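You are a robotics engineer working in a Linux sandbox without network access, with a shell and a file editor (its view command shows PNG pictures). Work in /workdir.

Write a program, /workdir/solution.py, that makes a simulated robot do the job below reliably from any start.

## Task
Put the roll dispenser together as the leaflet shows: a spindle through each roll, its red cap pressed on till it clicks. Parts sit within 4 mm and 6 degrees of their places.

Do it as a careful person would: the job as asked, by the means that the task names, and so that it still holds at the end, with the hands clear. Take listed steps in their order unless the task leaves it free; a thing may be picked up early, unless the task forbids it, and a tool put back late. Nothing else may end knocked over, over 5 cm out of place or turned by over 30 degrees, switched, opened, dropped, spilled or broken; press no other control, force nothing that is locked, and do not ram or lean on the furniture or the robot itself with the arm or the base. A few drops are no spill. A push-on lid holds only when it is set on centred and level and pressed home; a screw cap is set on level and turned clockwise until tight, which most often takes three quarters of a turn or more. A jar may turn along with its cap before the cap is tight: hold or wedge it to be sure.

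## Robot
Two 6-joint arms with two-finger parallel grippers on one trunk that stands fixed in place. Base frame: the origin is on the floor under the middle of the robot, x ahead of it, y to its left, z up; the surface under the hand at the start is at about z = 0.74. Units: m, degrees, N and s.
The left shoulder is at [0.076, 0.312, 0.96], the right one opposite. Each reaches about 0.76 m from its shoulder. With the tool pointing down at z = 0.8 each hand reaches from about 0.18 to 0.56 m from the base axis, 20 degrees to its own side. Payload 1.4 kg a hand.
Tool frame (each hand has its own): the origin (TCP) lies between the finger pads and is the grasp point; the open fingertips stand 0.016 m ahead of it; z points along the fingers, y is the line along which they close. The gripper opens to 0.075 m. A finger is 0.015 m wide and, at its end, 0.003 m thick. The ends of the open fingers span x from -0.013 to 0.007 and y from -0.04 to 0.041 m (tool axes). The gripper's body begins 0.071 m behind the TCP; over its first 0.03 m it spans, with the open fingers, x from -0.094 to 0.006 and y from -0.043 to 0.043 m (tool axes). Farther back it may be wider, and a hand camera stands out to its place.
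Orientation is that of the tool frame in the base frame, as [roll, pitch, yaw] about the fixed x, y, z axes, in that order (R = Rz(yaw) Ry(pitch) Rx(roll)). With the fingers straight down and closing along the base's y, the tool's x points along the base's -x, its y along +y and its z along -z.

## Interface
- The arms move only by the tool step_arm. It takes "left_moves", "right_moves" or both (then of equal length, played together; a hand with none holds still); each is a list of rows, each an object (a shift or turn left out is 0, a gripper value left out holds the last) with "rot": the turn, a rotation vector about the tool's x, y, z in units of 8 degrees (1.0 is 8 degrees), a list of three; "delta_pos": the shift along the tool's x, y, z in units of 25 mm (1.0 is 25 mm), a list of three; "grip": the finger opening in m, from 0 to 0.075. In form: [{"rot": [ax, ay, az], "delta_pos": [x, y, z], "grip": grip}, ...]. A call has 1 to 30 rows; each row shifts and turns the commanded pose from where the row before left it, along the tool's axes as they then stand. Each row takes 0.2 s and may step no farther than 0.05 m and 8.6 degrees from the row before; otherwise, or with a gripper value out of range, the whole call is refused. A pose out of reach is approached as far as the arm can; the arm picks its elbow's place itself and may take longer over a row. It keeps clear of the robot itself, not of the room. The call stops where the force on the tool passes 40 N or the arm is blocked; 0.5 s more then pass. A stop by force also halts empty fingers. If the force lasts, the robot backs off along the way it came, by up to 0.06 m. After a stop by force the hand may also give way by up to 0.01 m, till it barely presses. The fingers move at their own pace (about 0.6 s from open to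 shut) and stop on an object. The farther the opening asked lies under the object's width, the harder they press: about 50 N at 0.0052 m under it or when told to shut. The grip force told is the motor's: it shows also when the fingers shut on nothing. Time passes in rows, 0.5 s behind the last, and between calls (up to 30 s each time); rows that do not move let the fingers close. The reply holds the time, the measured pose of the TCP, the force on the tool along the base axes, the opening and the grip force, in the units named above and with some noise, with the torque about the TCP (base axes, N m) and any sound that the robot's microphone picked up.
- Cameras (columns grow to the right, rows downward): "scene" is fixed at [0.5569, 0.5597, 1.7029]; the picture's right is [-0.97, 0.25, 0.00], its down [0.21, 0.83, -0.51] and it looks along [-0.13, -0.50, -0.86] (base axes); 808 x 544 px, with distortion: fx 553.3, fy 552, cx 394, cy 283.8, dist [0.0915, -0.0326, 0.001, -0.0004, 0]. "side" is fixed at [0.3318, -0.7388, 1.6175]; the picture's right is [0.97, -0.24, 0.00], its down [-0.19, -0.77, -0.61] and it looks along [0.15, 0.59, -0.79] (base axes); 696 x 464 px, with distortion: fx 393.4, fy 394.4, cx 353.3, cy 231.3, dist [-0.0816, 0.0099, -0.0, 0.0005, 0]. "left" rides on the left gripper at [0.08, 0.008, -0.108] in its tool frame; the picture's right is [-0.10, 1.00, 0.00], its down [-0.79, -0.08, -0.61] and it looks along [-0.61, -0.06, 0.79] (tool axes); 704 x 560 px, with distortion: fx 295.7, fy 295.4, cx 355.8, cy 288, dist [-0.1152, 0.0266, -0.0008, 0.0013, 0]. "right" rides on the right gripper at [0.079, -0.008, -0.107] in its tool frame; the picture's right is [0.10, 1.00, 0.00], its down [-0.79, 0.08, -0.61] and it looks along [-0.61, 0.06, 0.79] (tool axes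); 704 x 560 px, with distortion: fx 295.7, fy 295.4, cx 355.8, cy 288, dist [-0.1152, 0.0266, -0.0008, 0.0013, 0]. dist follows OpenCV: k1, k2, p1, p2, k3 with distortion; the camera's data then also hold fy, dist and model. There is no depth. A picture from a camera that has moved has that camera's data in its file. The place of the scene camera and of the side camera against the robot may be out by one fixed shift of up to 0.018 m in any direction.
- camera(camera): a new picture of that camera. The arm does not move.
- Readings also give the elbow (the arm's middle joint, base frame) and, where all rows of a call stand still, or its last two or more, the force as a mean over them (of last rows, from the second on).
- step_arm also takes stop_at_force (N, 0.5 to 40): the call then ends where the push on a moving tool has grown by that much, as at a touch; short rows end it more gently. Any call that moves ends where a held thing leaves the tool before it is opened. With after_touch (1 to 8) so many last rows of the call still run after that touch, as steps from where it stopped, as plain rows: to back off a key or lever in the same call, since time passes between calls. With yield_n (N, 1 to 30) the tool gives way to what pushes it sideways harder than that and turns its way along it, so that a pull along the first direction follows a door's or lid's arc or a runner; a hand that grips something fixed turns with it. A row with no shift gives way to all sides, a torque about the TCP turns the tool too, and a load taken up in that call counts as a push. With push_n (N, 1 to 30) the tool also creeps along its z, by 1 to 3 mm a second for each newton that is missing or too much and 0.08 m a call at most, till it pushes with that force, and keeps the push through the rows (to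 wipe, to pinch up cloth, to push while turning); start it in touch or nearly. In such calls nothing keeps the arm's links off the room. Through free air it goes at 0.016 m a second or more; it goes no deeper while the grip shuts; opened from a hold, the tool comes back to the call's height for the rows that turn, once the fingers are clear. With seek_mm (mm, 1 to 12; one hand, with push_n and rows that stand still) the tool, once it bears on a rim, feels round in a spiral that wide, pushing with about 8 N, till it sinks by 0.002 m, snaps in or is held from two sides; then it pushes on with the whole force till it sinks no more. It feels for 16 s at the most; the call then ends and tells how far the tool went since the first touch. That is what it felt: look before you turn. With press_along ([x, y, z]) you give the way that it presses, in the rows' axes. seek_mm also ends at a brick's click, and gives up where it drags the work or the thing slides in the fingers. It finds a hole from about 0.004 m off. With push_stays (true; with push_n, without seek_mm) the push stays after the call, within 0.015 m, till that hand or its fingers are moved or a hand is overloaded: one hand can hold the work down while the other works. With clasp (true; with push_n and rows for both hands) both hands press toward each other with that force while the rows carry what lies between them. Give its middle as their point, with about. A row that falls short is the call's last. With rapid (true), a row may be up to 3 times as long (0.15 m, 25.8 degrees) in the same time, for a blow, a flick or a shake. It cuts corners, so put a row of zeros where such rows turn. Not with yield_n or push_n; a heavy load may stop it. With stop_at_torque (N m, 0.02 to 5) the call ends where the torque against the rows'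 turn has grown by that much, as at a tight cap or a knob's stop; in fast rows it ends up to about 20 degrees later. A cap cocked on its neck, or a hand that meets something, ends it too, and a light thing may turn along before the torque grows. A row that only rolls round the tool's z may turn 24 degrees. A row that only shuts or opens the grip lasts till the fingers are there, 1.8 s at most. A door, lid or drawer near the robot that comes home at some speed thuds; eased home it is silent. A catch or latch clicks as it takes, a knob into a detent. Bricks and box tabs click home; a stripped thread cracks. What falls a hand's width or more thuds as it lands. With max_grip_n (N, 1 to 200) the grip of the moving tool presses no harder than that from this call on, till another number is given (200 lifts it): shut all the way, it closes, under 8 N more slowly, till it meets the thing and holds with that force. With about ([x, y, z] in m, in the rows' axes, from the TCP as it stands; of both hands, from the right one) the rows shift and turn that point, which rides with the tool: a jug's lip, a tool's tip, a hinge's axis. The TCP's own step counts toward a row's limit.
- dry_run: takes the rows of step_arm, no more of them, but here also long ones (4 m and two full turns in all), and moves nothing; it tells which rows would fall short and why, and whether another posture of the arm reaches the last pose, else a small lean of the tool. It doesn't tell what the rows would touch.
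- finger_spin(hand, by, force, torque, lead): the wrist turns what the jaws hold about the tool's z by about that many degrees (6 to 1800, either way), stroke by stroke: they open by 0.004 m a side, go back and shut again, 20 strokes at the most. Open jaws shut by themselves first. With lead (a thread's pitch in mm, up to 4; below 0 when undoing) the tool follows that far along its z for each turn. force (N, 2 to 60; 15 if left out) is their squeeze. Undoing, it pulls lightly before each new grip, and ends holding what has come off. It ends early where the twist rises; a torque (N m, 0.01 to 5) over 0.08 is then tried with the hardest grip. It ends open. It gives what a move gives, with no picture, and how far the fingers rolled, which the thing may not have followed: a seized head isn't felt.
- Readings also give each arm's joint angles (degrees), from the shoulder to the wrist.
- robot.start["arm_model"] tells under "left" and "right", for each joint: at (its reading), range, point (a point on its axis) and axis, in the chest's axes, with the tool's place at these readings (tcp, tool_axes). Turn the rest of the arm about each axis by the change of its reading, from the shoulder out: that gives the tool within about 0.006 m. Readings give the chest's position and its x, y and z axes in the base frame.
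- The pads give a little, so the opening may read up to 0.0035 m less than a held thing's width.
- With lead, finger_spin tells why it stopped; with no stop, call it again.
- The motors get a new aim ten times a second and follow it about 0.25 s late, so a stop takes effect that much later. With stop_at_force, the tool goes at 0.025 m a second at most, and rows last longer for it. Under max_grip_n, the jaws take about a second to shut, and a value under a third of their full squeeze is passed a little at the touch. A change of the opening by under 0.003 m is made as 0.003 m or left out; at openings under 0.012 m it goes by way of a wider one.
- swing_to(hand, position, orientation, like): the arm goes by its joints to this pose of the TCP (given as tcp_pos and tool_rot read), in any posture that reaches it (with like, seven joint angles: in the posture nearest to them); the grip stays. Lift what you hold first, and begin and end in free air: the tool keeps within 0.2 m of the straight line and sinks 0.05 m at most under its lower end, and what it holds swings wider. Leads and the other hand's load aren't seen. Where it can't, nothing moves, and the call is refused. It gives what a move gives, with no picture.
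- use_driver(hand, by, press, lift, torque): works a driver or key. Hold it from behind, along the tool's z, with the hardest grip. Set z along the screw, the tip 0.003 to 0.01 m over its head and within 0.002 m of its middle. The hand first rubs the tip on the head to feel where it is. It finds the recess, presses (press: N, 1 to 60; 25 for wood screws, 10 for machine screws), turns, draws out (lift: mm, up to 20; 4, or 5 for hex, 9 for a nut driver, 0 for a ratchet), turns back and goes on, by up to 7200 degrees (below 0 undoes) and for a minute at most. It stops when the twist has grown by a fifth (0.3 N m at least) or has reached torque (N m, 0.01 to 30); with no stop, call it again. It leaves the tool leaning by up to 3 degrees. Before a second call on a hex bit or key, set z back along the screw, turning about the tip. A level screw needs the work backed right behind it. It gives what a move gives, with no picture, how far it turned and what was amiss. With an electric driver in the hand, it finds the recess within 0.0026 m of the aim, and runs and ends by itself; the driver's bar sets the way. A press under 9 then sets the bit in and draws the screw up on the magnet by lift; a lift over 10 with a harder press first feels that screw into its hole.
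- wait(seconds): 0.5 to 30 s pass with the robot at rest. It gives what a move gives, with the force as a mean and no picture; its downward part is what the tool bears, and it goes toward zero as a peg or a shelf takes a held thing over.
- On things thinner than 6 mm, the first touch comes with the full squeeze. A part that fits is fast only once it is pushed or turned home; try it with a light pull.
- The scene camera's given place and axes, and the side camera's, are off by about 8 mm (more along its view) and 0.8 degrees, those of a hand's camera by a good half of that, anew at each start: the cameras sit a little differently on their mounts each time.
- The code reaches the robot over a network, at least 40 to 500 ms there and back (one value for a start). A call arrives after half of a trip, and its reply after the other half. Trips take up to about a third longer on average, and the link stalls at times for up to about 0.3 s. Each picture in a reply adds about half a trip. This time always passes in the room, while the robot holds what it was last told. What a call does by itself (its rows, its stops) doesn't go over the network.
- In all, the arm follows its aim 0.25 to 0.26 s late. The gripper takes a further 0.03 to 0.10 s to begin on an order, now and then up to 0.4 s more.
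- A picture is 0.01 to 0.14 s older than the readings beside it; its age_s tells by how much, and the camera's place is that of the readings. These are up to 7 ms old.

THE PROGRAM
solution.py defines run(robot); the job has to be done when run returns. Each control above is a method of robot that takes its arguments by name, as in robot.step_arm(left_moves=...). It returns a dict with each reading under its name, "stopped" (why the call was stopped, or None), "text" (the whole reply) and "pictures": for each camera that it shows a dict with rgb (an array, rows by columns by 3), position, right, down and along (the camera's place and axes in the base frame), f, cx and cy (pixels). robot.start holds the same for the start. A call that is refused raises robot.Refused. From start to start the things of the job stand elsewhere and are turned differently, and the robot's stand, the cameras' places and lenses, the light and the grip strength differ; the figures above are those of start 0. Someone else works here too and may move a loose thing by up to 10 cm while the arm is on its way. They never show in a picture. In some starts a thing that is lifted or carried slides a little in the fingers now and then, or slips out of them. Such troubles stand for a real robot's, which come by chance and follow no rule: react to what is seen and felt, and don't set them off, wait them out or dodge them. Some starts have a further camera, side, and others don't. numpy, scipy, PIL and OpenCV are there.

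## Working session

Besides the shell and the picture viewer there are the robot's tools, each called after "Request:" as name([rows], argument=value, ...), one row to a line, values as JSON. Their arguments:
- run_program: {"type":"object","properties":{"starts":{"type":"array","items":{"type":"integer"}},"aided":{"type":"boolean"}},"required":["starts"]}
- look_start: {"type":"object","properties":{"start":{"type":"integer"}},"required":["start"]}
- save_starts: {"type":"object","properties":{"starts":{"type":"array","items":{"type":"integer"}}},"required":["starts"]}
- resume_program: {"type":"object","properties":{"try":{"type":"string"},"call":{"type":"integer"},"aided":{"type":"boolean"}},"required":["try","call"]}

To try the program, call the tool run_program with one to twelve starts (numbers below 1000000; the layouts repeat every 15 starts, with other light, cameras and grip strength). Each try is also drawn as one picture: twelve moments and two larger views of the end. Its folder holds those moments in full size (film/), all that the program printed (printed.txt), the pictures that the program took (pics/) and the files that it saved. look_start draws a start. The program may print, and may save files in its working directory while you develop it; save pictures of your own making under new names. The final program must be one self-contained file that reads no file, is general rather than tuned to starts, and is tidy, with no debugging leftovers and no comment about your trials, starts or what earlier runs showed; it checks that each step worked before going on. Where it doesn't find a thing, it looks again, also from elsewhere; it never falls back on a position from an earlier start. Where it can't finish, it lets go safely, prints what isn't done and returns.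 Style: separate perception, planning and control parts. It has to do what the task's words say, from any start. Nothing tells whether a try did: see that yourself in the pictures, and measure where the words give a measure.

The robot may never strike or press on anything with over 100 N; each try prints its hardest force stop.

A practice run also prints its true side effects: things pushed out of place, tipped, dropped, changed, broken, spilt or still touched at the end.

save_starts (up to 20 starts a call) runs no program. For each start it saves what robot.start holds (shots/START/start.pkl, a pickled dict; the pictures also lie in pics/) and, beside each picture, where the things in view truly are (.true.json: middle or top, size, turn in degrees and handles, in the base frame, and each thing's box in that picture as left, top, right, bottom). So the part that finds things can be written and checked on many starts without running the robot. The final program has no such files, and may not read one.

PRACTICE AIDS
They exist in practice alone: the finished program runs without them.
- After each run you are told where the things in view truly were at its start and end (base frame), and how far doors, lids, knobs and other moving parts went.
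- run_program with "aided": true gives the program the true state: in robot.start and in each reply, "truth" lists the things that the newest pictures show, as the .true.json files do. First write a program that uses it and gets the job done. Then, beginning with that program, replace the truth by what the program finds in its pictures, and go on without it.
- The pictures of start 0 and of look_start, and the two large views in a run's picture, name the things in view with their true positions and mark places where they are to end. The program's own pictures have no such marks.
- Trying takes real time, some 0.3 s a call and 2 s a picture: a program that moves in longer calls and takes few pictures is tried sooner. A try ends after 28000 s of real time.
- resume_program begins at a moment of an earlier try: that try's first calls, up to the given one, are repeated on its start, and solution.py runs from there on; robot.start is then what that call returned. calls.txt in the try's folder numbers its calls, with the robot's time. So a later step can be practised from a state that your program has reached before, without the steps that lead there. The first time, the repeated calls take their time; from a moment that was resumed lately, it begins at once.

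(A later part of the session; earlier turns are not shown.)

```bash
cd /workdir/src; cat i_arms.py
```

```text
# ======================================================================================
# Control
# ======================================================================================
class Trouble(Exception):
    """A step didn't work; the message says what was seen or felt."""


class Crowded(Trouble):
    """The robot kept a hand short of its aim, as it does to keep the arms apart."""


Push = namedtuple('Push', 'force point')
NO_PUSH = Push(np.zeros(3), np.zeros(3))
TOOL_POINTS = ((0, 0, 0), (0.05, 0, 0), (0, 0.05, 0))


def lead_for(push, q):
    """The angles by which the motors have to lead the joints for the tool to exert a push."""
    T, points, axes = chain(q)
    return np.cross(axes, apply(T, push.point) - points) @ push.force / JOINT_STIFFNESS


def within_limits(q):
    return np.clip(q, JOINT_LOW + (0, 0, ELBOW_KINK, 0, 0, 0), JOINT_HIGH)


class Arms:
    """Moves the tools to where they truly are to be, and keeps the belief's readings fresh.

    The joints are springs: to bear a load, each motor's aim has to lead its joint by some angle.
    A stretched arm follows its readings less well, so it moves slowly.
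    """
    ROW_TIME, ROW_TURN, ROW_SHIFT, STRETCHED = 0.2, 8 * DEG, 0.025, ELBOW_KINK + 30 * DEG

    def __init__(self, robot, belief):
        self.robot, self.belief = robot, belief
        self.push, self.clicks = dict.fromkeys(HANDS, NO_PUSH), 0
        self.take(robot.start)
        self.aim = dict(belief.read_joints)

    def take(self, reply):
        self.reply = reply
        self.clicks += any(word in str(reply.get('heard')) for word in ('snap', 'click'))
        for hand in HANDS:
            self.belief.set_reading(hand, self.reading(hand))
            self.belief.opening[hand] = reply[f'{hand}_width']

    def reading(self, hand):
        R = Rotation.from_euler('xyz', self.reply[f'{hand}_tool_rot'], degrees=True).as_matrix()
        return pose(self.reply[f'{hand}_tcp_pos'], R)

    def thrust(self, hand):
        """The force that pushes the tool back along its fingers."""
        return -self.reading(hand)[:3, 2] @ self.reply[f'{hand}_wrist_force']

    def spare_lead(self, hand):
        """The lead beyond what the hand's push takes, which friction and unknown loads take up."""
        q = self.belief.read_joints[hand]
        return self.aim[hand] - q - lead_for(self.push[hand], q)

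    def aims(self, hand, joints, speed, ease=False):
        """The motors' aims, row by row, that go through these true joint angles; with ease they shed the spare lead."""
        way = np.vstack([self.belief.joints(hand), *joints]) - self.belief.local[f'joints {hand}']
        way = np.vstack([way[0], *(joint_line(a, b, 2 * DEG) for a, b in zip(way, way[1:]))])
        spare = np.outer(np.linspace(1, 1 - ease, len(way)), self.spare_lead(hand))
        way += [lead_for(self.push[hand], q) for q in way] + spare
        way[1:] = within_limits(way[1:])
        poses = [chain(q)[0] for q in way]
        twists = np.array([twist_between(a, b) for a, b in zip(poses, poses[1:])])
        turns = np.maximum(norm(twists[:, 3:], axis=1), 0.9 * np.abs(np.diff(way, axis=0)).max(1))
        paces = np.minimum(speed / 0.15, np.where(way[1:, 2] < self.STRETCHED, 0.33, 1))
        shares = np.maximum(norm(twists[:, :3], axis=1) / (speed * self.ROW_TIME), turns / (self.ROW_TURN * paces))
        clock = np.r_[0, np.cumsum(shares + 1e-9)]
        ticks = np.linspace(0, clock[-1], int(clock[-1]) + 2)[1:]
        return list(np.transpose([np.interp(ticks, clock, q) for q in way.T]))

    def rows(self, hand, aims):
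        poses = [chain(q)[0] for q in [self.aim[hand], *aims]]
        steps = [inverse(a) @ b for a, b in zip(poses, poses[1:])]
        return [{'rot': list(turn_vector(step[:3, :3]) / self.ROW_TURN),
                 'delta_pos': list(step[:3, 3] / self.ROW_SHIFT)} for step in steps]

    def play(self, aims, grips=None, **options):
        """Moves the hands through rows of aims of one length; returns the trouble that cut this short, if any."""
        for first in range(0, len(next(iter(aims.values()))), 30):
            moves = {f'{hand}_moves': self.rows(hand, own[first:first + 30]) for hand, own in aims.items()}
            for hand, opening in (grips or {}).items():
                moves[f'{hand}_moves'][0]['grip'] = opening
            try:
                self.take(self.robot.step_arm(**moves, **options))
            except self.robot.Refused as refusal:
                raise Trouble(f'a move was refused: {refusal}') from None
            stopped = self.reply['stopped']
            short = [hand for hand in aims if f'{hand} hand out of reach' in self.reply['text']]
            if stopped:
                self.push.update(dict.fromkeys(aims, NO_PUSH))
                self.rest(1)
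            for hand, own in aims.items():
                q = self.belief.read_joints[hand]
                self.aim[hand] = q + lead_for(self.push[hand], q) if stopped or hand in short else own[:first + 30][-1]
            self.check_loads()
            if stopped or short:
                return Trouble(f'a move was {stopped}') if stopped else Crowded(f'the {short[0]} hand was kept short')
        return None

    def rest(self, seconds):
        self.take(self.robot.wait(seconds=seconds))

    def check_loads(self):
        for hand in HANDS:
            load = self.belief.load(hand)
            if load and self.belief.opening[hand] < 0.6 * HOLDS[load].width:
                self.belief.let_fall(load)
                raise Trouble(f'the {load} is no longer in the {hand} hand')

    def joints_for(self, hand, tools):
        joints, room = self.belief.joints_for(hand, tools)
        if np.min(room) < min(self.belief.joints_for(hand, self.belief.pose(hand))[1], 0) - 1.5 * DEG:
            raise Trouble(f'the {hand} hand cannot reach there')
        return joints

    def way_to(self, hand, tool, opening=None):
        return plan_way(self.belief, hand, self.joints_for(hand, tool), max(self.belief.opening[hand], opening or 0))

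    def travel(self, hand, way, opening=None, speed=0.19):
        """Goes through the air along a planned way."""
        empty = not self.belief.load(hand)
        trouble = self.play({hand: self.aims(hand, way, speed, empty)}, None if opening is None else {hand: opening})
        if trouble and self.miss(hand, self.belief.tool_at(hand, way[-1])) > 0.025:
            raise trouble
        if empty:
            self.drop_stale_lead(hand)

    def drop_stale_lead(self, hand):
        """A stop shifts the aim by an unknown amount; a light hand in free air shows where it has got to."""
        if np.abs(self.spare_lead(hand)).max() > 1.2 * DEG:
            self.aim[hand] = self.belief.read_joints[hand]

    def line(self, hand, *tools, speed=0.08, ease=False):
        """Goes along straight lines through the poses."""
        corners = [self.belief.pose(hand), *tools]
        poses = [T for a, b in zip(corners, corners[1:]) for T in line_of_poses(a, b, 0.01)]
        trouble = self.play({hand: self.aims(hand, self.joints_for(hand, poses), speed, ease)})
        if trouble and not (isinstance(trouble, Crowded) and self.miss(hand, tools[-1]) < 3 * MM):
            raise trouble

    def miss(self, hand, tool, points=TOOL_POINTS):
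        """How far the worst of these points of the tool's frame is from where the pose would have it."""
        return norm(apply(self.belief.pose(hand), points) - apply(tool, points), axis=1).max()

    def settle(self, hand, tool, tolerance=1.5 * MM, points=TOOL_POINTS[:1]):
        """Works off what the soft joints fall short by."""
        for _ in range(3):
            if self.miss(hand, tool, points) > tolerance:
                self.line(hand, tool)

    def aim_for(self, hand, push):
        q = self.belief.read_joints[hand]
        return within_limits(q + self.spare_lead(hand) + lead_for(push, q))

    def can_keep(self, pushes):
        """Whether the aims stay so near to the tools that the robot doesn't take the arms for blocked."""
        return all(norm((chain(self.aim_for(hand, push))[0] - chain(self.belief.read_joints[hand])[0])[:3, 3]) < 0.092
                   for hand, push in pushes.items())

    def have_room(self, pushes):
        """Whether the joints' ranges allow for the leads that the pushes take."""
        aims = np.array([q + lead_for(pushes[hand], q) for hand, q in self.belief.read_joints.items()])
        return np.abs(aims - within_limits(aims)).max() < 3 * DEG

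    def exert(self, pushes, sharply=False):
        """Changes the hands' pushes (forces in the base frame, at points of the tools) without moving them."""
        goals = {hand: self.aim_for(hand, push) for hand, push in pushes.items()}
        count = int(max(norm(goals[hand] - self.aim[hand]) for hand in goals) / ((23 if sharply else 2.5) * DEG)) + 1
        self.push.update(pushes)
        aims = {hand: list(np.linspace(self.aim[hand], goals[hand], count + 1)[1:]) for hand in goals}
        return self.play(aims, rapid=sharply)

    def grip(self, hand, opening, force=200):
        self.play({hand: [self.aim[hand]]}, {hand: opening}, max_grip_n=force)
        return self.belief.opening[hand]
```

```bash
cd /workdir/src; cat k_job.py
```

```text
# ======================================================================================
# The job
# ======================================================================================
MOST_STEPS, MOST_FAILURES = 70, 6
# How far a part may lie off its place: at first, and in the end. The part of the frame's weight that a hand bears.
WELL_PLACED, JUST_PLACED, FRAME_SHARE = 2.5 * MM, 3.2 * MM, 7.5
# The forces that press a cap on, and the share of them that bears down to keep the spindle in its slots.
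PRESSES, HARD_PRESSES, PRESS_DIP = (4, 8, 12, 16, 19, 22, 25, 28, 31), (32, 36, 40), 0.22
SPINDLE_ENDS = ((-SPINDLE_HALF, 0, 0), (KNOB_FACE, 0, 0))
BAR_HOLES = ((-0.09, 0, 0), (0.09, 0, 0))
# The bar is a little higher than it is wide, which the jaws' opening shows.
BAR_ON_ITS_SIDE = 0.0204
Step = namedtuple('Step', 'title work')


class Job(Handler):
    """Does the leaflet's steps in their order, always the first one that isn't done."""

    def __init__(self, robot):
        super().__init__(robot)
        self.site, self.adjusted = None, dict.fromkeys(ROLLS + SPINDLES, 0)

    def open_steps(self):
        belief = self.belief
        lost = [name for name in ('frame', *belief.fallen) if not belief.knows(name)]
        steps = [Step(f'finding the {name}', functools.partial(self.find, name)) for name in lost]
        if not self.frame_is_placed():
            steps.append(Step('setting up the frame', self.place_frame))
        for cradle, name in enumerate(ROLLS):
            if not belief.seated([name], cradle):
                steps.append(Step(f'laying in the {name}', functools.partial(self.seat_roll, cradle)))
            steps += self.adjustments(cradle, WELL_PLACED, most_tries=3)
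        for names, work in ((SPINDLES, self.fit_spindle), (CAPS, self.fit_cap)):
            steps += [Step(f'fitting {name}', work) for name in names[3 - len(self.open_cradles(names)):]]
        if belief.parent.get('bar') != 'frame':
            steps.append(Step('fitting the guide bar', self.fit_bar))
        return steps + [step for cradle in range(3) for step in self.adjustments(cradle, JUST_PLACED)]

    def off_place(self, cradle, limit):
        """The roll or the spindle of a cradle, where it lies farther than this from its place along the axis."""
        belief = self.belief
        roll, spindle = belief.seated([ROLLS[cradle]], cradle), belief.seated(SPINDLES, cradle)
        return ([roll] * bool(roll and abs(belief.local[roll][0, 3]) > limit)
                + [spindle] * bool(spindle and belief.local[spindle][0, 3] > SPINDLE_HOME + max(limit, 3 * MM)))

    def adjustments(self, cradle, limit, most_tries=np.inf):
        return [Step(f'bringing the {name} to its place', functools.partial(self.adjust, name, cradle))
                for name in self.off_place(cradle, limit) if self.adjusted[name] < most_tries]

    def open_cradles(self, names):
        return [cradle for cradle in range(3) if not self.belief.seated(names, cradle)]

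    def unfitted(self, names):
        """Those of the things that aren't in the frame yet; it looks for one if it knows of none."""
        names = [name for name in names if self.belief.parent.get(name) != 'frame']
        if not names:
            raise Trouble('a part sits in the wrong place on the frame')
        if not any(map(self.belief.knows, names)):
            self.find(names[0])
        return [name for name in names if self.belief.knows(name)]

    def run(self):
        failures, checked = Counter(), False
        self.attempt(self.begin)
        for _ in range(MOST_STEPS):
            steps = self.open_steps()
            step = steps[0] if steps else Step('the last look', self.inspect)
            if checked and not steps or failures[step.title] >= MOST_FAILURES:
                break
            worked = self.attempt(step.work)
            if not worked:
                failures[step.title] += 1
                self.clear_hands()
                self.attempt(self.take_stock)
            checked = worked and not steps
        self.clear_hands()
        left = dict.fromkeys(step.title for step in self.open_steps())
        print('Not done: ' + ', '.join(left) if left else 'The dispenser is put together.')

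    @staticmethod
    def attempt(work, *arguments):
        """Returns whether the work went through; no fault may end the program with the hands in the work."""
        try:
            work(*arguments)
            return True
        except Exception as trouble:
            print(f'Setback: {trouble}')
            return False

    def begin(self):
        for camera in (*self.fixed_cameras, *HANDS):
            picture = self.robot.start['pictures'][camera]
            self.eyes.see(camera, picture, self.arms.reading(camera) if camera in HANDS else None)
        self.look_from_afar()
        self.survey()
        self.look_from_afar()
        self.need('frame', 'rest', *ROLLS, 'bar', *CAPS)

    def inspect(self):
        self.look_over(self.belief.pose('frame')[:3, 3])
        self.look_from_afar()

    def take_stock(self):
        """After a setback; whatever has fallen then needs a near look."""
        for camera in self.fixed_cameras:
            self.look(camera)
        for name in self.belief.fallen:
            self.belief.forget(name)

    def clear_hands(self):
        """Lets go of what is only held fast, lays down what is carried, and takes the hands out of the way."""
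        hands = sorted(HANDS, key=lambda hand: bool(self.belief.load(hand)))
        for action, hand in itertools.product((self.empty_hand, self.park), hands):
            self.attempt(action, hand)

    def empty_hand(self, hand):
        belief, name = self.belief, self.belief.load(hand)
        self.arms.exert({hand: NO_PUSH})
        if name and name != 'frame' and belief.knows('frame'):
            try:
                return self.lay_down(hand, spot_station(belief, name, [belief.pose('frame')]))
            except Trouble:
                name = belief.load(hand)
        if name:
            self.set_down_here(hand, name)
        if name or belief.pose(hand)[2, 3] < TABLE + 0.075:
            self.let_go(hand, float(np.clip(belief.opening[hand] + 0.012, END_RELEASE, OPEN)))
        return None

    def set_down_here(self, hand, name):
        """Lowers the load till it touches what is under it."""
        belief, start = self.belief, self.belief.pose(hand)
        drop = belief.pose(name)[2, 3] - stance(name)[2, 3]
        belief.let_fall(name)
        for depth in np.arange(0.01, drop + 0.01, 0.01):
            self.arms.line(hand, shifted(start, EZ * -min(depth, drop)), speed=0.05)
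            if self.arms.miss(hand, shifted(start, EZ * -min(depth, drop))) > 5 * MM:
                break

    def in_frame(self, name):
        return self.belief.relative(name, 'frame')[0]

    def fix_to_frame(self, name, place):
        self.belief.put(name, 'frame', place, spread((2.5, 1, 1), 0.6))

    def line_up(self, hand, place, camera, points, sag=0.0):
        """Brings the load, which may sag in the fingers by some degrees, to a place on the frame by sight."""
        belief, checked = self.belief, False
        for _ in range(4):
            self.go(hand, self.tool_at(hand, place), beside_other=camera != hand)
            load = belief.load(hand)
            belief.loosen(load, sag ** 2 * grip_play(belief.local[load], (1, 0.1, 0.5), (0.1, 1, 0.25)))
            if not self.look(camera, ['frame']) & {'frame', *belief.children('frame')} and not checked:
                self.find('frame')
                checked = True
            self.need('frame')
            if self.load_miss(hand, place, points) < 0.008:
                return self.settle_load(hand, place, 1.5 * MM, points)
        raise Trouble(f'the {belief.load(hand)} does not line up with the frame')

    def tool_at(self, hand, place):
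        return self.tool_for(hand, self.belief.pose('frame') @ place)

    def load_miss(self, hand, place, points=((0, 0, 0),)):
        """How far the worst of these points of the load is from where the place on the frame would have it."""
        return norm(apply(self.in_frame(self.belief.load(hand)), points) - apply(place, points), axis=1).max()

    def settle_load(self, hand, place, tolerance, points=((0, 0, 0),)):
        held = apply(self.belief.local[self.belief.load(hand)], points)
        self.arms.settle(hand, self.tool_at(hand, place), tolerance, held)

    def feel_for(self, hand, across, is_in):
        """Rubs a load that bears on a rim round in ever wider circles, till it is in."""
        for radius in (2.5 * MM, 4.5 * MM):
            if not is_in():
                tool, angles = self.belief.pose(hand), np.arange(13) * np.pi / 6
                circle = np.c_[np.cos(angles), np.sin(angles)] @ self.belief.pose('frame')[:3, across].T * radius
                self.arms.line(hand, *(shifted(tool, shift) for shift in circle), tool, speed=0.025)

    def route_on_frame(self, hand, station):
        return inverse(self.belief.pose('frame')) @ self.route(hand, station)

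    # ---- the frame ----
    def frame_is_placed(self):
        if self.site is None or not self.belief.knows('frame'):
            return False
        twist = twist_between(self.site, self.belief.pose('frame'))
        return bool(self.belief.children('frame')) or norm(twist[:2]) < 0.03 and abs(twist[5]) < 8 * DEG

    def place_frame(self):
        """Brings the frame nearer to its site, or shifts a thing that is in its way."""
        belief = self.belief
        if self.site is None:
            self.site = belief.pose('frame') if belief.children('frame') else choose_site(belief)
            return
        slide = plan_slide(belief, self.site)
        if slide.in_the_way:
            self.shift(slide.in_the_way[0], slide.way)
            return
        hand = self.take('frame', *FITTING['frame'], lambda: [slide_station(plan_slide(belief, self.site))])
        slide = plan_slide(belief, self.site)
        grasp = hand and belief.relative(hand, 'frame')[0]
        choice = hand and not slide.in_the_way and keep_grasp(belief, hand, grasp, [slide_station(slide)])
        if not choice:
            self.site = None
            raise Trouble('the frame cannot be slid to its site')
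        self.slide_frame(hand, slide_station(slide).places[choice.picks[0], ::-1])

    def slide_frame(self, hand, way):
        """The hand bears most of the weight, while the far edge stays on the table."""
        belief, arms = self.belief, self.arms
        belief.grasped('frame', hand)
        local = belief.local['frame']
        tools = way @ inverse(local)
        arms.exert({hand: Push(EZ * FRAME_SHARE, local[:3, 3] * (0, 0.55, 0))})
        arms.line(hand, *shifted(tools, EZ * 0.003), speed=0.06)
        arms.settle(hand, shifted(tools[-1], EZ * 0.003), 4 * MM, TOOL_POINTS)
        arms.exert({hand: NO_PUSH})
        arms.line(hand, flat_pose(0, 0, tools[-1, 2, 3] - belief.pose(hand)[2, 3], 0) @ belief.pose(hand), ease=True)
        belief.laid_down('frame')
        self.let_go(hand, HOLDS['frame'].opening)
        self.confirm(hand, 'frame')

    # ---- the rolls ----
    def seat_roll(self, cradle):
        belief, arms, name = self.belief, self.arms, ROLLS[cradle]

        def station():
            return seat_station(belief, name, on_axis(cradle, up=0.002))
        hand = self.fetch(name, lambda: [station()])
        seat, above = self.route_on_frame(hand, station())
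        self.line_up(hand, above, hand, ((-0.1, 0, 0), (0.1, 0, 0)))
        for height, speed in ((0.022, 0.06), (0.008, 0.05), (-0.002, 0.04)):
            arms.line(hand, self.tool_at(hand, shifted(seat, EZ * height)), speed=speed)
            if self.load_miss(hand, shifted(seat, EZ * height), ((-0.1, 0, 0), (0.1, 0, 0))) > 9 * MM:
                arms.line(hand, self.tool_at(hand, above))
                raise Trouble(f'the {name} does not go down into its cradle')
        self.leave(hand, name, cradle)

    def leave(self, hand, name, cradle):
        """Lets go of a roll or a spindle that lies in its cradle."""
        x = self.in_frame(name)[0, 3]
        self.fix_to_frame(name, on_axis(cradle, x if name in ROLLS else max(x, SPINDLE_STOP)))
        self.let_go(hand, ROLL_RELEASE if name in ROLLS else END_RELEASE)
        self.confirm(hand, name)

    def adjust(self, name, cradle):
        """Moves a roll or a spindle along its cradle."""
        belief = self.belief
        self.adjusted[name] += 1
        hand = self.take(name, *FITTING[name], lambda: [])
        if hand:
            way = belief.pose('frame')[:3, 0] * ((0.0 if name in ROLLS else SPINDLE_STOP) - belief.local[name][0, 3])
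            belief.grasped(name, hand)
            tool = shifted(belief.pose(hand), way + EZ * 0.5 * MM)
            self.arms.line(hand, tool, speed=0.02)
            self.arms.settle(hand, tool, 1 * MM if name in ROLLS else 2 * MM)
            self.leave(hand, name, cradle)
        if name in self.off_place(cradle, JUST_PLACED):
            raise Trouble(f'the {name} is not at its place yet')

    # ---- the spindles ----
    def choose_part(self, names, station):
        """The part and the cradle that go together most easily; where none do, it makes room."""
        belief = self.belief
        for _ in range(4):
            parts = self.unfitted(names)
            pairs = list(itertools.product(parts, self.open_cradles(names)))
            choices = [choose_grasp(belief, *FITTING[name], [pick_station(belief, name), station(belief, name, cradle)])
                       for name, cradle in pairs]
            if any(choices):
                return min(zip(choices, pairs), key=lambda entry: entry[0].cost if entry[0] else np.inf)[1]
            frame = belief.pose('frame')
            movable = loose_things(belief) + belief.children('rest')
            blocking = [name for name in movable if in_lanes(belief, frame, name)]
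            targets = [station(belief, parts[0], cradle) for cradle in self.open_cradles(names)]
            targets = [target for target in targets if choose_grasp(belief, *FITTING[parts[0]], [target])]
            if targets:
                self.shift(parts[0], [frame], targets[:1])
            elif blocking:
                self.shift(blocking[0], [frame])
        raise Trouble(f'the {names[0].split()[0]}s cannot be brought to the frame')

    def fit_spindle(self):
        belief = self.belief
        name, cradle = self.choose_part(SPINDLES, lane_station)
        self.fetch(name, lambda: [lane_station(belief, name, cradle)])
        for aside in (0, 15, -15, 0):
            lane, through = Lane(*self.route_on_frame('right', lane_station(belief, name, cradle))), False
            self.aim_spindle(lane, aside)
            try:
                through = self.enter(lane) and self.push_home(lane)
            finally:
                if not through and belief.load('right'):
                    self.draw_out(lane)
            if through:
                belief.loosen(ROLLS[cradle], spread((3, 0, 0), 0))
                belief.loosen('frame', lying(2, 0.7))
                return self.leave('right', name, cradle)
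        raise Trouble('the spindle does not go through its roll')

    def aim_spindle(self, lane, aside):
        """The left hand's camera finds the tip from the caps' side, then across its last view, till two views agree."""
        belief, name = self.belief, self.belief.load('right')

        def rays(azimuths, tilts):
            return downward(heading(belief.pose('frame')) + np.array(azimuths) * DEG, tilts)
        if not (self.watch_tip(lane, rays((aside - 10, aside, aside + 10), (48, 55, 62)))
                or self.watch_tip(lane, rays(range(-40, 41, 20), (40, 50, 60, 68)))):
            raise Trouble('the left hand finds no place to watch from')
        self.line_up('right', lane.raised, 'left', SPINDLE_ENDS, sag=4)
        for _ in range(3):
            tip = apply(belief.local[name], SPINDLE_ENDS[0])
            last = unit(apply(belief.pose('right'), tip) - belief.pose('camera left')[:3, 3])
            others = rays(range(-90, 91, 15), (12, 24, 36, 48))
            if self.watch_tip(lane, others[others @ last < np.cos(27 * DEG)]):
                self.line_up('right', lane.raised, 'left', SPINDLE_ENDS)
            if norm(apply(belief.local[name], SPINDLE_ENDS[0]) - tip) < 6 * MM:
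                break

    def watch_tip(self, lane, rays):
        """Returns whether the left hand found a view along one of the rays, clear of the right hand's way."""
        belief = self.belief
        points = [*apply(lane.raised, SPINDLE_ENDS), *lattice((0, WALL), CRADLES, [AXIS_HEIGHT])]
        places = lane.home, lane.before_far_slot, lane.deep, lane.midway, lane.raised
        targets, tools = apply(belief.pose('frame'), points), [self.tool_at('right', place) for place in places]
        postures = belief.joints_for('right', [*tools, backed(tools[0], HOVER), belief.pose('right')])[0]
        view = plan_view(belief, ['left'], targets, rays, (0.22, 0.26, 0.3), postures)
        if view:
            self.go(*view, OPEN, beside_other=True)
        return view is not None

    def slide(self, place, speed=0.025):
        """Moves the spindle; returns whether it got there. Where its tip bumps, the hand lags and nods."""
        try:
            self.arms.line('right', self.tool_at('right', place), speed=speed)
        except Crowded:
            self.park('left')
            self.arms.line('right', self.tool_at('right', place), speed=speed)
        tip, knob = apply(self.in_frame(self.belief.load('right')), SPINDLE_ENDS) - apply(place, SPINDLE_ENDS)
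        return knob[0] < 4.5 * MM and abs(tip[1]) < 8 * MM and tip[2] > -8 * MM

    def enter(self, lane):
        """Returns whether the tip went through the near wall and along the roll's core."""
        self.slide(lane.start, 0.05)
        self.settle_load('right', lane.start, 1.5 * MM, SPINDLE_ENDS)
        return (all(map(self.slide, (lane.in_slot, lane.sunk, lane.at_core, lane.entered)))
                and all(self.slide(place, 0.06) for place in (lane.midway, lane.deep, lane.before_far_slot)))

    def push_home(self, lane):
        """Returns whether the tip found the far slot; where it bumps, it backs off and aims a little aside."""
        for aside, up in ((0, 0), (0, 4), (3.5, 2), (-3.5, 2), (0, 8), (0, -4)):
            before, *steps = (with_tip_moved(place, np.array([0, aside, up]) * MM) for place in lane[3:0:-1])
            self.settle_load('right', before, 2 * MM, SPINDLE_ENDS)
            if all(map(self.slide, steps)):
                self.slide(shifted(lane.home, EX * (SPINDLE_STOP - SPINDLE_HOME - 0.002)))
                return True
            self.arms.line('right', self.tool_at('right', lane.before_far_slot), speed=0.04, ease=True)
            self.look('left')
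        return False

    def draw_out(self, lane):
        x = self.in_frame(self.belief.load('right'))[0, 3]
        places = [place for place in lane[:-2] if place[0, 3] > x] + [lane.start, lane.raised]
        self.arms.line('right', *(self.tool_at('right', place) for place in places), speed=0.06, ease=True)

    # ---- the caps ----
    def fit_cap(self):
        belief = self.belief
        for name in self.unfitted(CAPS):
            self.tell_mouth(name)
        name, cradle = self.choose_part(CAPS, cap_station)
        spindle = belief.seated(SPINDLES, cradle)
        self.fetch(name, lambda: [cap_station(belief, name, cradle)])
        if self.in_frame(name)[0, 3] > CAP_START:
            self.go('left', self.tool_at('left', self.route_on_frame('left', cap_station(belief, name, cradle))[-1]))
        self.hold_knob(spindle)
        clicked = self.press_cap(name, cradle, spindle)
        self.let_go('right', END_RELEASE)
        belief.loosen('frame', lying(6, 2))
        if not clicked:
            belief.mouth_votes[name] = 0.0
            raise Trouble('the cap does not click on')
        self.confirm('left', name)

    def hold_knob(self, spindle):
        """The right hand holds the spindle against the push."""
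        belief = self.belief
        ready = self.approach(spindle, lambda _: any_grasp(belief, *FITTING[spindle], [pick_station(belief, spindle)]))
        if ready is None:
            raise Trouble('the right hand cannot reach the knob')
        self.close_in(*ready, spindle)
        belief.loosen(spindle, spread((1, 0.7, 0.7), 0.3))

    def press_cap(self, name, cradle, spindle):
        """Returns whether the cap clicked on; the left hand has then let go of it."""
        belief, arms = self.belief, self.arms
        home, start, above = self.route_on_frame('left', cap_station(belief, name, cradle))
        self.go('left', self.tool_at('left', above), beside_other=True)
        for aside, up in ((0, 0), (0, 0), (0, 3), (0, -3), (3, 0), (-3, 0)):
            arms.line('left', self.tool_at('left', start), speed=0.05, ease=True)
            seen = self.look('left', ['frame'])
            if name not in seen or not seen & {'frame', *belief.children('frame')}:
                break
            x = self.in_frame(spindle)[0, 3]
            tip = on_axis(cradle, x - SPINDLE_HALF)[:3, 3] + np.array([0, aside, up]) * MM
            near, on = (pose(tip + EX * way, home[:3, :3]) for way in (-CAP_HALF - 0.006, -0.001))
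            arms.line('left', self.tool_at('left', near), speed=0.03)
            self.settle_load('left', near, 0.8 * MM)
            if self.push_on(name, on):
                self.fix_to_frame(name, on_axis(cradle, x + CAP_HOME - SPINDLE_HOME))
                self.let_go('left', END_RELEASE)
                return True
            arms.line('left', self.tool_at('left', start), speed=0.05, ease=True)
            arms.drop_stale_lead('left')
            arms.line('left', self.tool_at('left', start), self.tool_at('left', above), speed=0.05)
        arms.line('left', self.tool_at('left', above), speed=0.05)
        return False

    def push_on(self, name, place):
        """Slides the cap onto the tip and presses ever harder; returns whether it clicked.

        The robot keeps up only so much of a push, so the last resort is a short sharp one.
        """
        belief, arms = self.belief, self.arms
        clicks, knob, axis = arms.clicks, belief.pose('right')[:3, 3], belief.pose('frame')[:3, 0]

        def shortfall():
            return place[0, 3] - self.in_frame(name)[0, 3] + (belief.pose('right')[:3, 3] - knob) @ axis

        def pushes(force):
            return {'left': Push((axis - EZ * PRESS_DIP) * force, belief.local[name][:3, 3]),
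                    'right': Push((-axis - EZ * PRESS_DIP) * force, np.zeros(3))}

        def press(*forces):
            for force in forces:
                if arms.clicks > clicks or arms.exert(pushes(force), sharply=force in HARD_PRESSES):
                    break
            arms.exert(dict.fromkeys(HANDS, NO_PUSH))
            return arms.clicks > clicks

        def most(forces, is_possible):
            return max((force for force in forces if is_possible(pushes(force))), default=forces[0])
        arms.line('left', self.tool_at('left', place), speed=0.02)
        self.feel_for('left', [1, 2], lambda: shortfall() < 4.5 * MM)
        if shortfall() > 6.5 * MM:
            return arms.clicks > clicks
        return press(*PRESSES) or press(most(PRESSES, arms.can_keep), most(HARD_PRESSES, arms.have_room))

    # ---- the guide bar ----
    def fit_bar(self):
        belief, arms = self.belief, self.arms
        hand = self.fetch('bar', lambda: [seat_station(belief, 'bar', BAR_SEAT)])
        if belief.opening[hand] > BAR_ON_ITS_SIDE:
            self.lay_down(hand, tipping_station(belief, 'bar'))
            raise Trouble('the guide bar lay on its side')
        seat, above = self.route_on_frame(hand, seat_station(belief, 'bar', BAR_SEAT))
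        self.line_up(hand, above, hand, BAR_HOLES)

        def height():
            return apply(self.in_frame('bar'), BAR_HOLES)[:, 2].max() - seat[2, 3]
        for x, y in ((0, 0), (0, 0), (3, 0), (-3, 0), (0, 3), (0, -3)):
            near, over, on = (shifted(seat, np.array([x, y, z]) * MM) for z in (26, 21, 5))
            arms.line(hand, self.tool_at(hand, near), speed=0.05, ease=True)
            self.look(hand)
            arms.line(hand, self.tool_at(hand, over), speed=0.03)
            self.settle_load(hand, over, 0.8 * MM, BAR_HOLES)
            arms.line(hand, self.tool_at(hand, on), speed=0.025)
            self.feel_for(hand, [0, 1], lambda: height() < 10.5 * MM)
            if height() < 10.5 * MM:
                arms.line(hand, shifted(belief.pose(hand), EZ * -(height() + 0.002)), speed=0.025)
                self.look(hand)
                if height() < 7 * MM:
                    self.fix_to_frame('bar', BAR_SEAT)
                    self.let_go(hand, BAR_RELEASE)
                    self.confirm(hand, 'bar')
                    return
        arms.line(hand, self.tool_at(hand, above), ease=True)
        raise Trouble('the guide bar does not go onto its pegs')
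```

```bash
cd /workdir/src; cat j_hands.py
```

```text
# ======================================================================================
# Control: looking, taking and laying down
# ======================================================================================
PARKING = {hand: pose((0.27, 0.42 * SIDE[hand], 0.97), TOOL_DOWN) for hand in HANDS}
SURVEY = [(hand, pose((x, y * SIDE[hand], z), tool_turn(*np.multiply(angles, (SIDE[hand], 1, SIDE[hand])) * DEG)))
          for hand in ('right', 'left')
          for x, y, z, *angles in ((0.36, 0.36, 0.95, 0, 10, 0), (0.40, 0.12, 0.93, -25, 20, 50))]


class Handler:
    """The skills that all steps of the job share."""

    def __init__(self, robot):
        self.robot, self.belief = robot, Belief()
        self.eyes, self.arms = Eyes(self.belief), Arms(robot, self.belief)
        self.fixed_cameras = [name for name in FIXED_CAMERAS if name in robot.start['pictures']]

    # ---- moving ----
    def go(self, hand, tool, opening=None, beside_other=False):
        """Brings a hand to a pose; the other one makes way unless they are to work together."""
        belief, arms, other = self.belief, self.arms, OTHER[hand]
        if arms.miss(hand, tool) < 0.015 and (opening is None or abs(opening - belief.opening[hand]) < 3 * MM):
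            return arms.settle(hand, tool, points=TOOL_POINTS)
        if not beside_other and norm(belief.pose(other)[:2, 3] - tool[:2, 3]) < 0.33:
            self.park(other)
        way = arms.way_to(hand, tool, opening)
        if way is None and not beside_other:
            self.park(other)
            way = arms.way_to(hand, tool, opening)
        if way is None:
            raise Trouble(f'the {hand} hand has no clear way')
        try:
            return arms.travel(hand, way, opening)
        except Crowded:
            if beside_other or arms.miss(other, PARKING[other]) < 0.03:
                raise
            self.park(other)
            return self.go(hand, tool, opening, beside_other=True)

    def park(self, hand):
        """Takes an empty hand out of the way; where the other arm hems it in, that one goes first."""
        try:
            self.retire(hand)
        except Crowded:
            self.retire(OTHER[hand])
            self.retire(hand)

    def retire(self, hand):
        if self.arms.miss(hand, PARKING[hand]) > 0.03 and not self.belief.load(hand):
            way = self.arms.way_to(hand, PARKING[hand])
            self.arms.travel(hand, way or [self.arms.joints_for(hand, PARKING[hand])], speed=0.19 if way else 0.08)

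    def back_off(self, hand, distance=HOVER):
        """Draws the fingers back as far as the joints allow, or else upward."""
        tool = self.belief.pose(hand)
        ways = [[backed(tool, along), shifted(backed(tool, along), EZ * up)]
                for along, up in ((distance, 0), (0.03, distance - 0.03), (0.0, distance), (0.03, 0))]
        rooms = [min(self.belief.joints_for(hand, way)[1].min(), 0) for way in ways]
        self.arms.line(hand, *ways[np.argmax(rooms)], ease=True)

    # ---- looking ----
    def look(self, camera, wanted=()):
        """Returns the things seen. A hand may still be coming to rest, so its picture is retaken if it doesn't fit."""
        seen = self.glance(camera, wanted, camera in HANDS)
        if seen is None:
            self.arms.rest(2)
            seen = self.glance(camera, wanted, False)
        return seen

    def glance(self, camera, wanted, choosy):
        picture = self.robot.camera(camera=camera)['pictures'][camera]
        return self.eyes.see(camera, picture, self.arms.reading(camera) if camera in HANDS else None, wanted, choosy)

    def look_from_afar(self):
        for hand in HANDS:
            self.park(hand)
        return set().union(*map(self.look, self.fixed_cameras))

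    def free_hands(self):
        return [hand for hand in HANDS if not self.belief.load(hand)]

    def look_at(self, targets, rays, wanted=(), distances=(0.2, 0.26, 0.32)):
        """Looks at some points with a free hand's camera, along one of the rays."""
        view = plan_view(self.belief, self.free_hands(), np.array(targets), rays, distances)
        if view is None:
            return set()
        self.go(*view, OPEN)
        return self.look(view[0], wanted)

    def look_over(self, point, wanted=(), tilts=(15, 35), distances=(0.26, 0.32)):
        """Looks down on the table round a point."""
        targets = np.r_[point[:2], TABLE] + np.vstack([np.zeros(3), lattice((-0.1, 0.1), (-0.1, 0.1), [0])])
        return self.look_at(targets, downward(np.arange(8) * np.pi / 4, tilts), wanted, distances)

    def survey(self, wanted=None):
        """Looks over the table with each free hand, which also shows how its joints' readings are off."""
        for hand, tool in SURVEY:
            if hand in self.free_hands() and not (wanted and self.belief.knows(wanted)):
                if self.belief.joints_for(hand, tool)[1] > 0 and Space(self.belief, hand).hand_gaps(tool, OPEN) > 0.02:
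                    self.go(hand, tool, OPEN)
                    self.look(hand)

    def find(self, name):
        """Looks for a thing that isn't where it was believed to be, from one place after another."""
        belief = self.belief
        if (self.look_for_fallen if name in belief.fallen else self.look_for_moved)(name):
            return
        belief.forget(name)
        self.look_from_afar()
        self.survey(name)
        if not belief.knows(name):
            belief.let_fall(name)
            raise Trouble(f'the {name} is nowhere to be seen')

    def look_for_moved(self, name):
        """Returns whether it saw the thing; a part on the frame counts as there till its place shows empty."""
        belief = self.belief
        if any(name in self.look(camera, [name]) for camera in self.fixed_cameras):
            return True
        place = belief.pose(name)[:3, 3] if belief.knows(name) else belief.lost_at.get(name)
        return place is not None and name in self.look_over(place, [name]) or belief.parent.get(name) == 'frame'

    def look_for_fallen(self, name):
        """The same for a part that may lie anyhow: the far cameras only tell where to take a near look."""
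        belief = self.belief
        belief.forget(name)
        self.look_from_afar()
        belief.forget(name)
        seen_at, fell_at = belief.lost_at[name], belief.fallen[name]
        for place, tilts in ((seen_at, (0, 15)), (fell_at, (25,)), (seen_at, (35, 50))):
            belief.lost_at[name] = place
            if name in self.look_over(place, [name], tilts, (0.33, 0.38)):
                return True
        return False

    def confirm(self, hand, name):
        """Returns whether a near look shows a thing, and else finds it; a loose cap may then stand on end."""
        if name in self.look(hand, [name]):
            return True
        if name in CAPS and self.belief.parent.get(name) is None:
            self.belief.let_fall(name)
        self.find(name)
        return False

    def need(self, *names):
        for name in names:
            if not self.belief.knows(name):
                self.find(name)

    def tell_mouth(self, name):
        """Looks at a loose cap's ends till it is plain which one is open."""
        belief = self.belief
        for tilts in ((50, 60), (35, 45), (55, 65)):
            if name not in lying_about(belief, CAPS) or belief.mouth_votes[name] >= 0.6:
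                return
            cap = belief.pose(name)
            azimuths = heading(cap) + np.array([-20, 0, 20, 160, 180, 200]) * DEG
            self.look_at([cap[:3, 3]], downward(azimuths, tilts), [name])
        belief.mouth_votes[name] = max(belief.mouth_votes[name], 0.6 * belief.knows(name))

    # ---- taking ----
    def approach(self, name, plan):
        """Hovers over a thing till the plan, given the last one, agrees with what the hand's camera shows."""
        belief, choice, looked, doubted = self.belief, None, None, False
        for _ in range(7):
            self.tell_mouth(name)
            self.need(name, 'frame')
            choice = plan(choice)
            if choice is None:
                return None
            tool = pick_station(belief, name).places[choice.picks[0], 0] @ choice.grasp
            if looked == choice.hand and self.arms.miss(choice.hand, backed(tool, HOVER)) < 0.012:
                return choice.hand, tool
            self.go(choice.hand, backed(tool, HOVER), pick_station(belief, name).opening)
            looked = choice.hand
            if doubted:
                self.look(choice.hand, [name])
            else:
                doubted = not self.confirm(choice.hand, name)
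        raise Trouble(f'the {name} does not stay where it is seen')

    def take(self, name, hands, grasps, targets, choose=choose_grasp):
        """Grips a thing in a way that suits the stations that it goes to; returns the hand, or None if none does."""
        belief = self.belief

        def plan(last):
            stations = [pick_station(belief, name), *targets()]
            kept = last and keep_grasp(belief, last.hand, last.grasp, stations)
            return kept or choose(belief, hands, grasps, stations)
        ready = self.approach(name, plan)
        if ready is None:
            return None
        hand, tool = ready
        self.close_in(hand, tool, name)
        return hand

    def close_in(self, hand, tool, name):
        """Goes down onto a thing and shuts the fingers on it; where a finger lands on it, it looks and aims anew."""
        belief, arms, hold = self.belief, self.arms, HOLDS[name]
        place, opening, down = belief.pose(name)[:3, 3], belief.opening[hand], self.descend(hand, tool)
        if not down and name in self.look(hand, [name]) and norm(belief.pose(name)[:3, 3] - place) < 0.012:
            down = self.descend(hand, shifted(tool, belief.pose(name)[:3, 3] - place))
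        if down and -4 * MM < arms.grip(hand, 0.0, hold.force) - hold.width < 3 * MM:
            return
        self.let_go(hand, opening)
        raise Trouble(f'the {hand} hand did not get hold of the {name}')

    def descend(self, hand, tool):
        """Returns whether the open fingers got down to the pose freely; if not, it draws them back a little."""
        arms, near = self.arms, backed(tool, 0.03)
        arms.line(hand, near, speed=0.07)
        arms.settle(hand, near, 3 * MM)
        arms.line(hand, tool, speed=0.06)
        if arms.miss(hand, tool) < 7 * MM:
            arms.settle(hand, tool)
            if arms.thrust(hand) < 15:
                return True
        arms.line(hand, near, ease=True)
        return False

    def lift(self, hand, name, height=0.06):
        self.belief.grasped(name, hand)
        tool = self.belief.pose(hand)
        if self.belief.joints_for(hand, shifted(tool, EZ * height))[1] > 0:
            self.arms.line(hand, shifted(tool, EZ * 0.02), shifted(tool, EZ * height), speed=0.07)
        else:
            self.arms.line(hand, shifted(backed(tool, 0.01), EZ * 0.01), backed(tool, height), speed=0.07)

    def fetch(self, name, targets):
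        """Takes a thing up for fitting; one that lies awkwardly is first laid down elsewhere."""
        for _ in range(3):
            hand = self.take(name, *FITTING[name], targets)
            if hand:
                self.lift(hand, name)
                return hand
            self.shift(name, [self.belief.pose('frame')], targets())
        raise Trouble(f'no grasp fits the {name}')

    def shift(self, name, sites, targets=()):
        """Lays a thing on its side at a free spot that is clear of the frame's work at the sites."""
        on_end = stands_on_end(self.belief, name)

        def station():
            return tipping_station(self.belief, name) if on_end else spot_station(self.belief, name, sites, targets)
        spots = station()
        hand = self.take(name, HANDS, TIPPING if on_end else SHIFTING[name], lambda: [spots], any_grasp)
        if hand:
            self.lift(hand, name)
            self.lay_down(hand, station())
        else:
            self.hook(name)

    def hook(self, name):
        """Draws a thing that no grasp reaches nearer with the shut fingers."""
        for step in range(3):
            plan = plan_hook(self.belief, name)
            if plan is None:
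                raise Trouble(f'the {name} is out of reach')
            hand, first, last = plan
            if step and self.arms.miss(hand, backed(first, HOVER)) < 0.012:
                break
            self.go(hand, backed(first, HOVER), OPEN)
            self.look(hand, [name])
        self.go(hand, backed(first, HOVER), OPEN)
        self.arms.grip(hand, 0.0)
        self.arms.line(hand, backed(first, 0.03), first, speed=0.05)
        self.arms.settle(hand, first)
        self.arms.line(hand, last, speed=0.04)
        self.arms.line(hand, shifted(last, (first - last)[:3, 3] * 0.1))
        self.back_off(hand)
        self.belief.forget(name)
        self.find(name)

    # ---- laying down ----
    def route(self, hand, station):
        """The station's row of poses that suits the way in which the hand holds its load."""
        name = self.belief.load(hand)
        choice = keep_grasp(self.belief, hand, upright_grasp(self.belief.local[name]), [station])
        if choice is None:
            raise Trouble(f'the {name} cannot be brought there as it is held')
        return station.places[choice.picks[0]]

    def tool_for(self, hand, place):
        """The tool's pose that brings its load to a place."""
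        return place @ upright_grasp(self.belief.local[self.belief.load(hand)])

    def lay_down(self, hand, spots):
        belief, name = self.belief, self.belief.load(hand)
        spot, above = self.route(hand, spots)
        self.go(hand, self.tool_for(hand, above))
        self.look(hand)
        self.arms.line(hand, self.tool_for(hand, shifted(spot, EZ * 0.012)))
        self.arms.line(hand, self.tool_for(hand, shifted(spot, EZ * -0.002)), speed=0.04)
        belief.laid_down(name)
        self.let_go(hand, spots.opening)
        self.confirm(hand, name)

    def let_go(self, hand, opening):
        self.arms.grip(hand, opening)
        self.back_off(hand)
```

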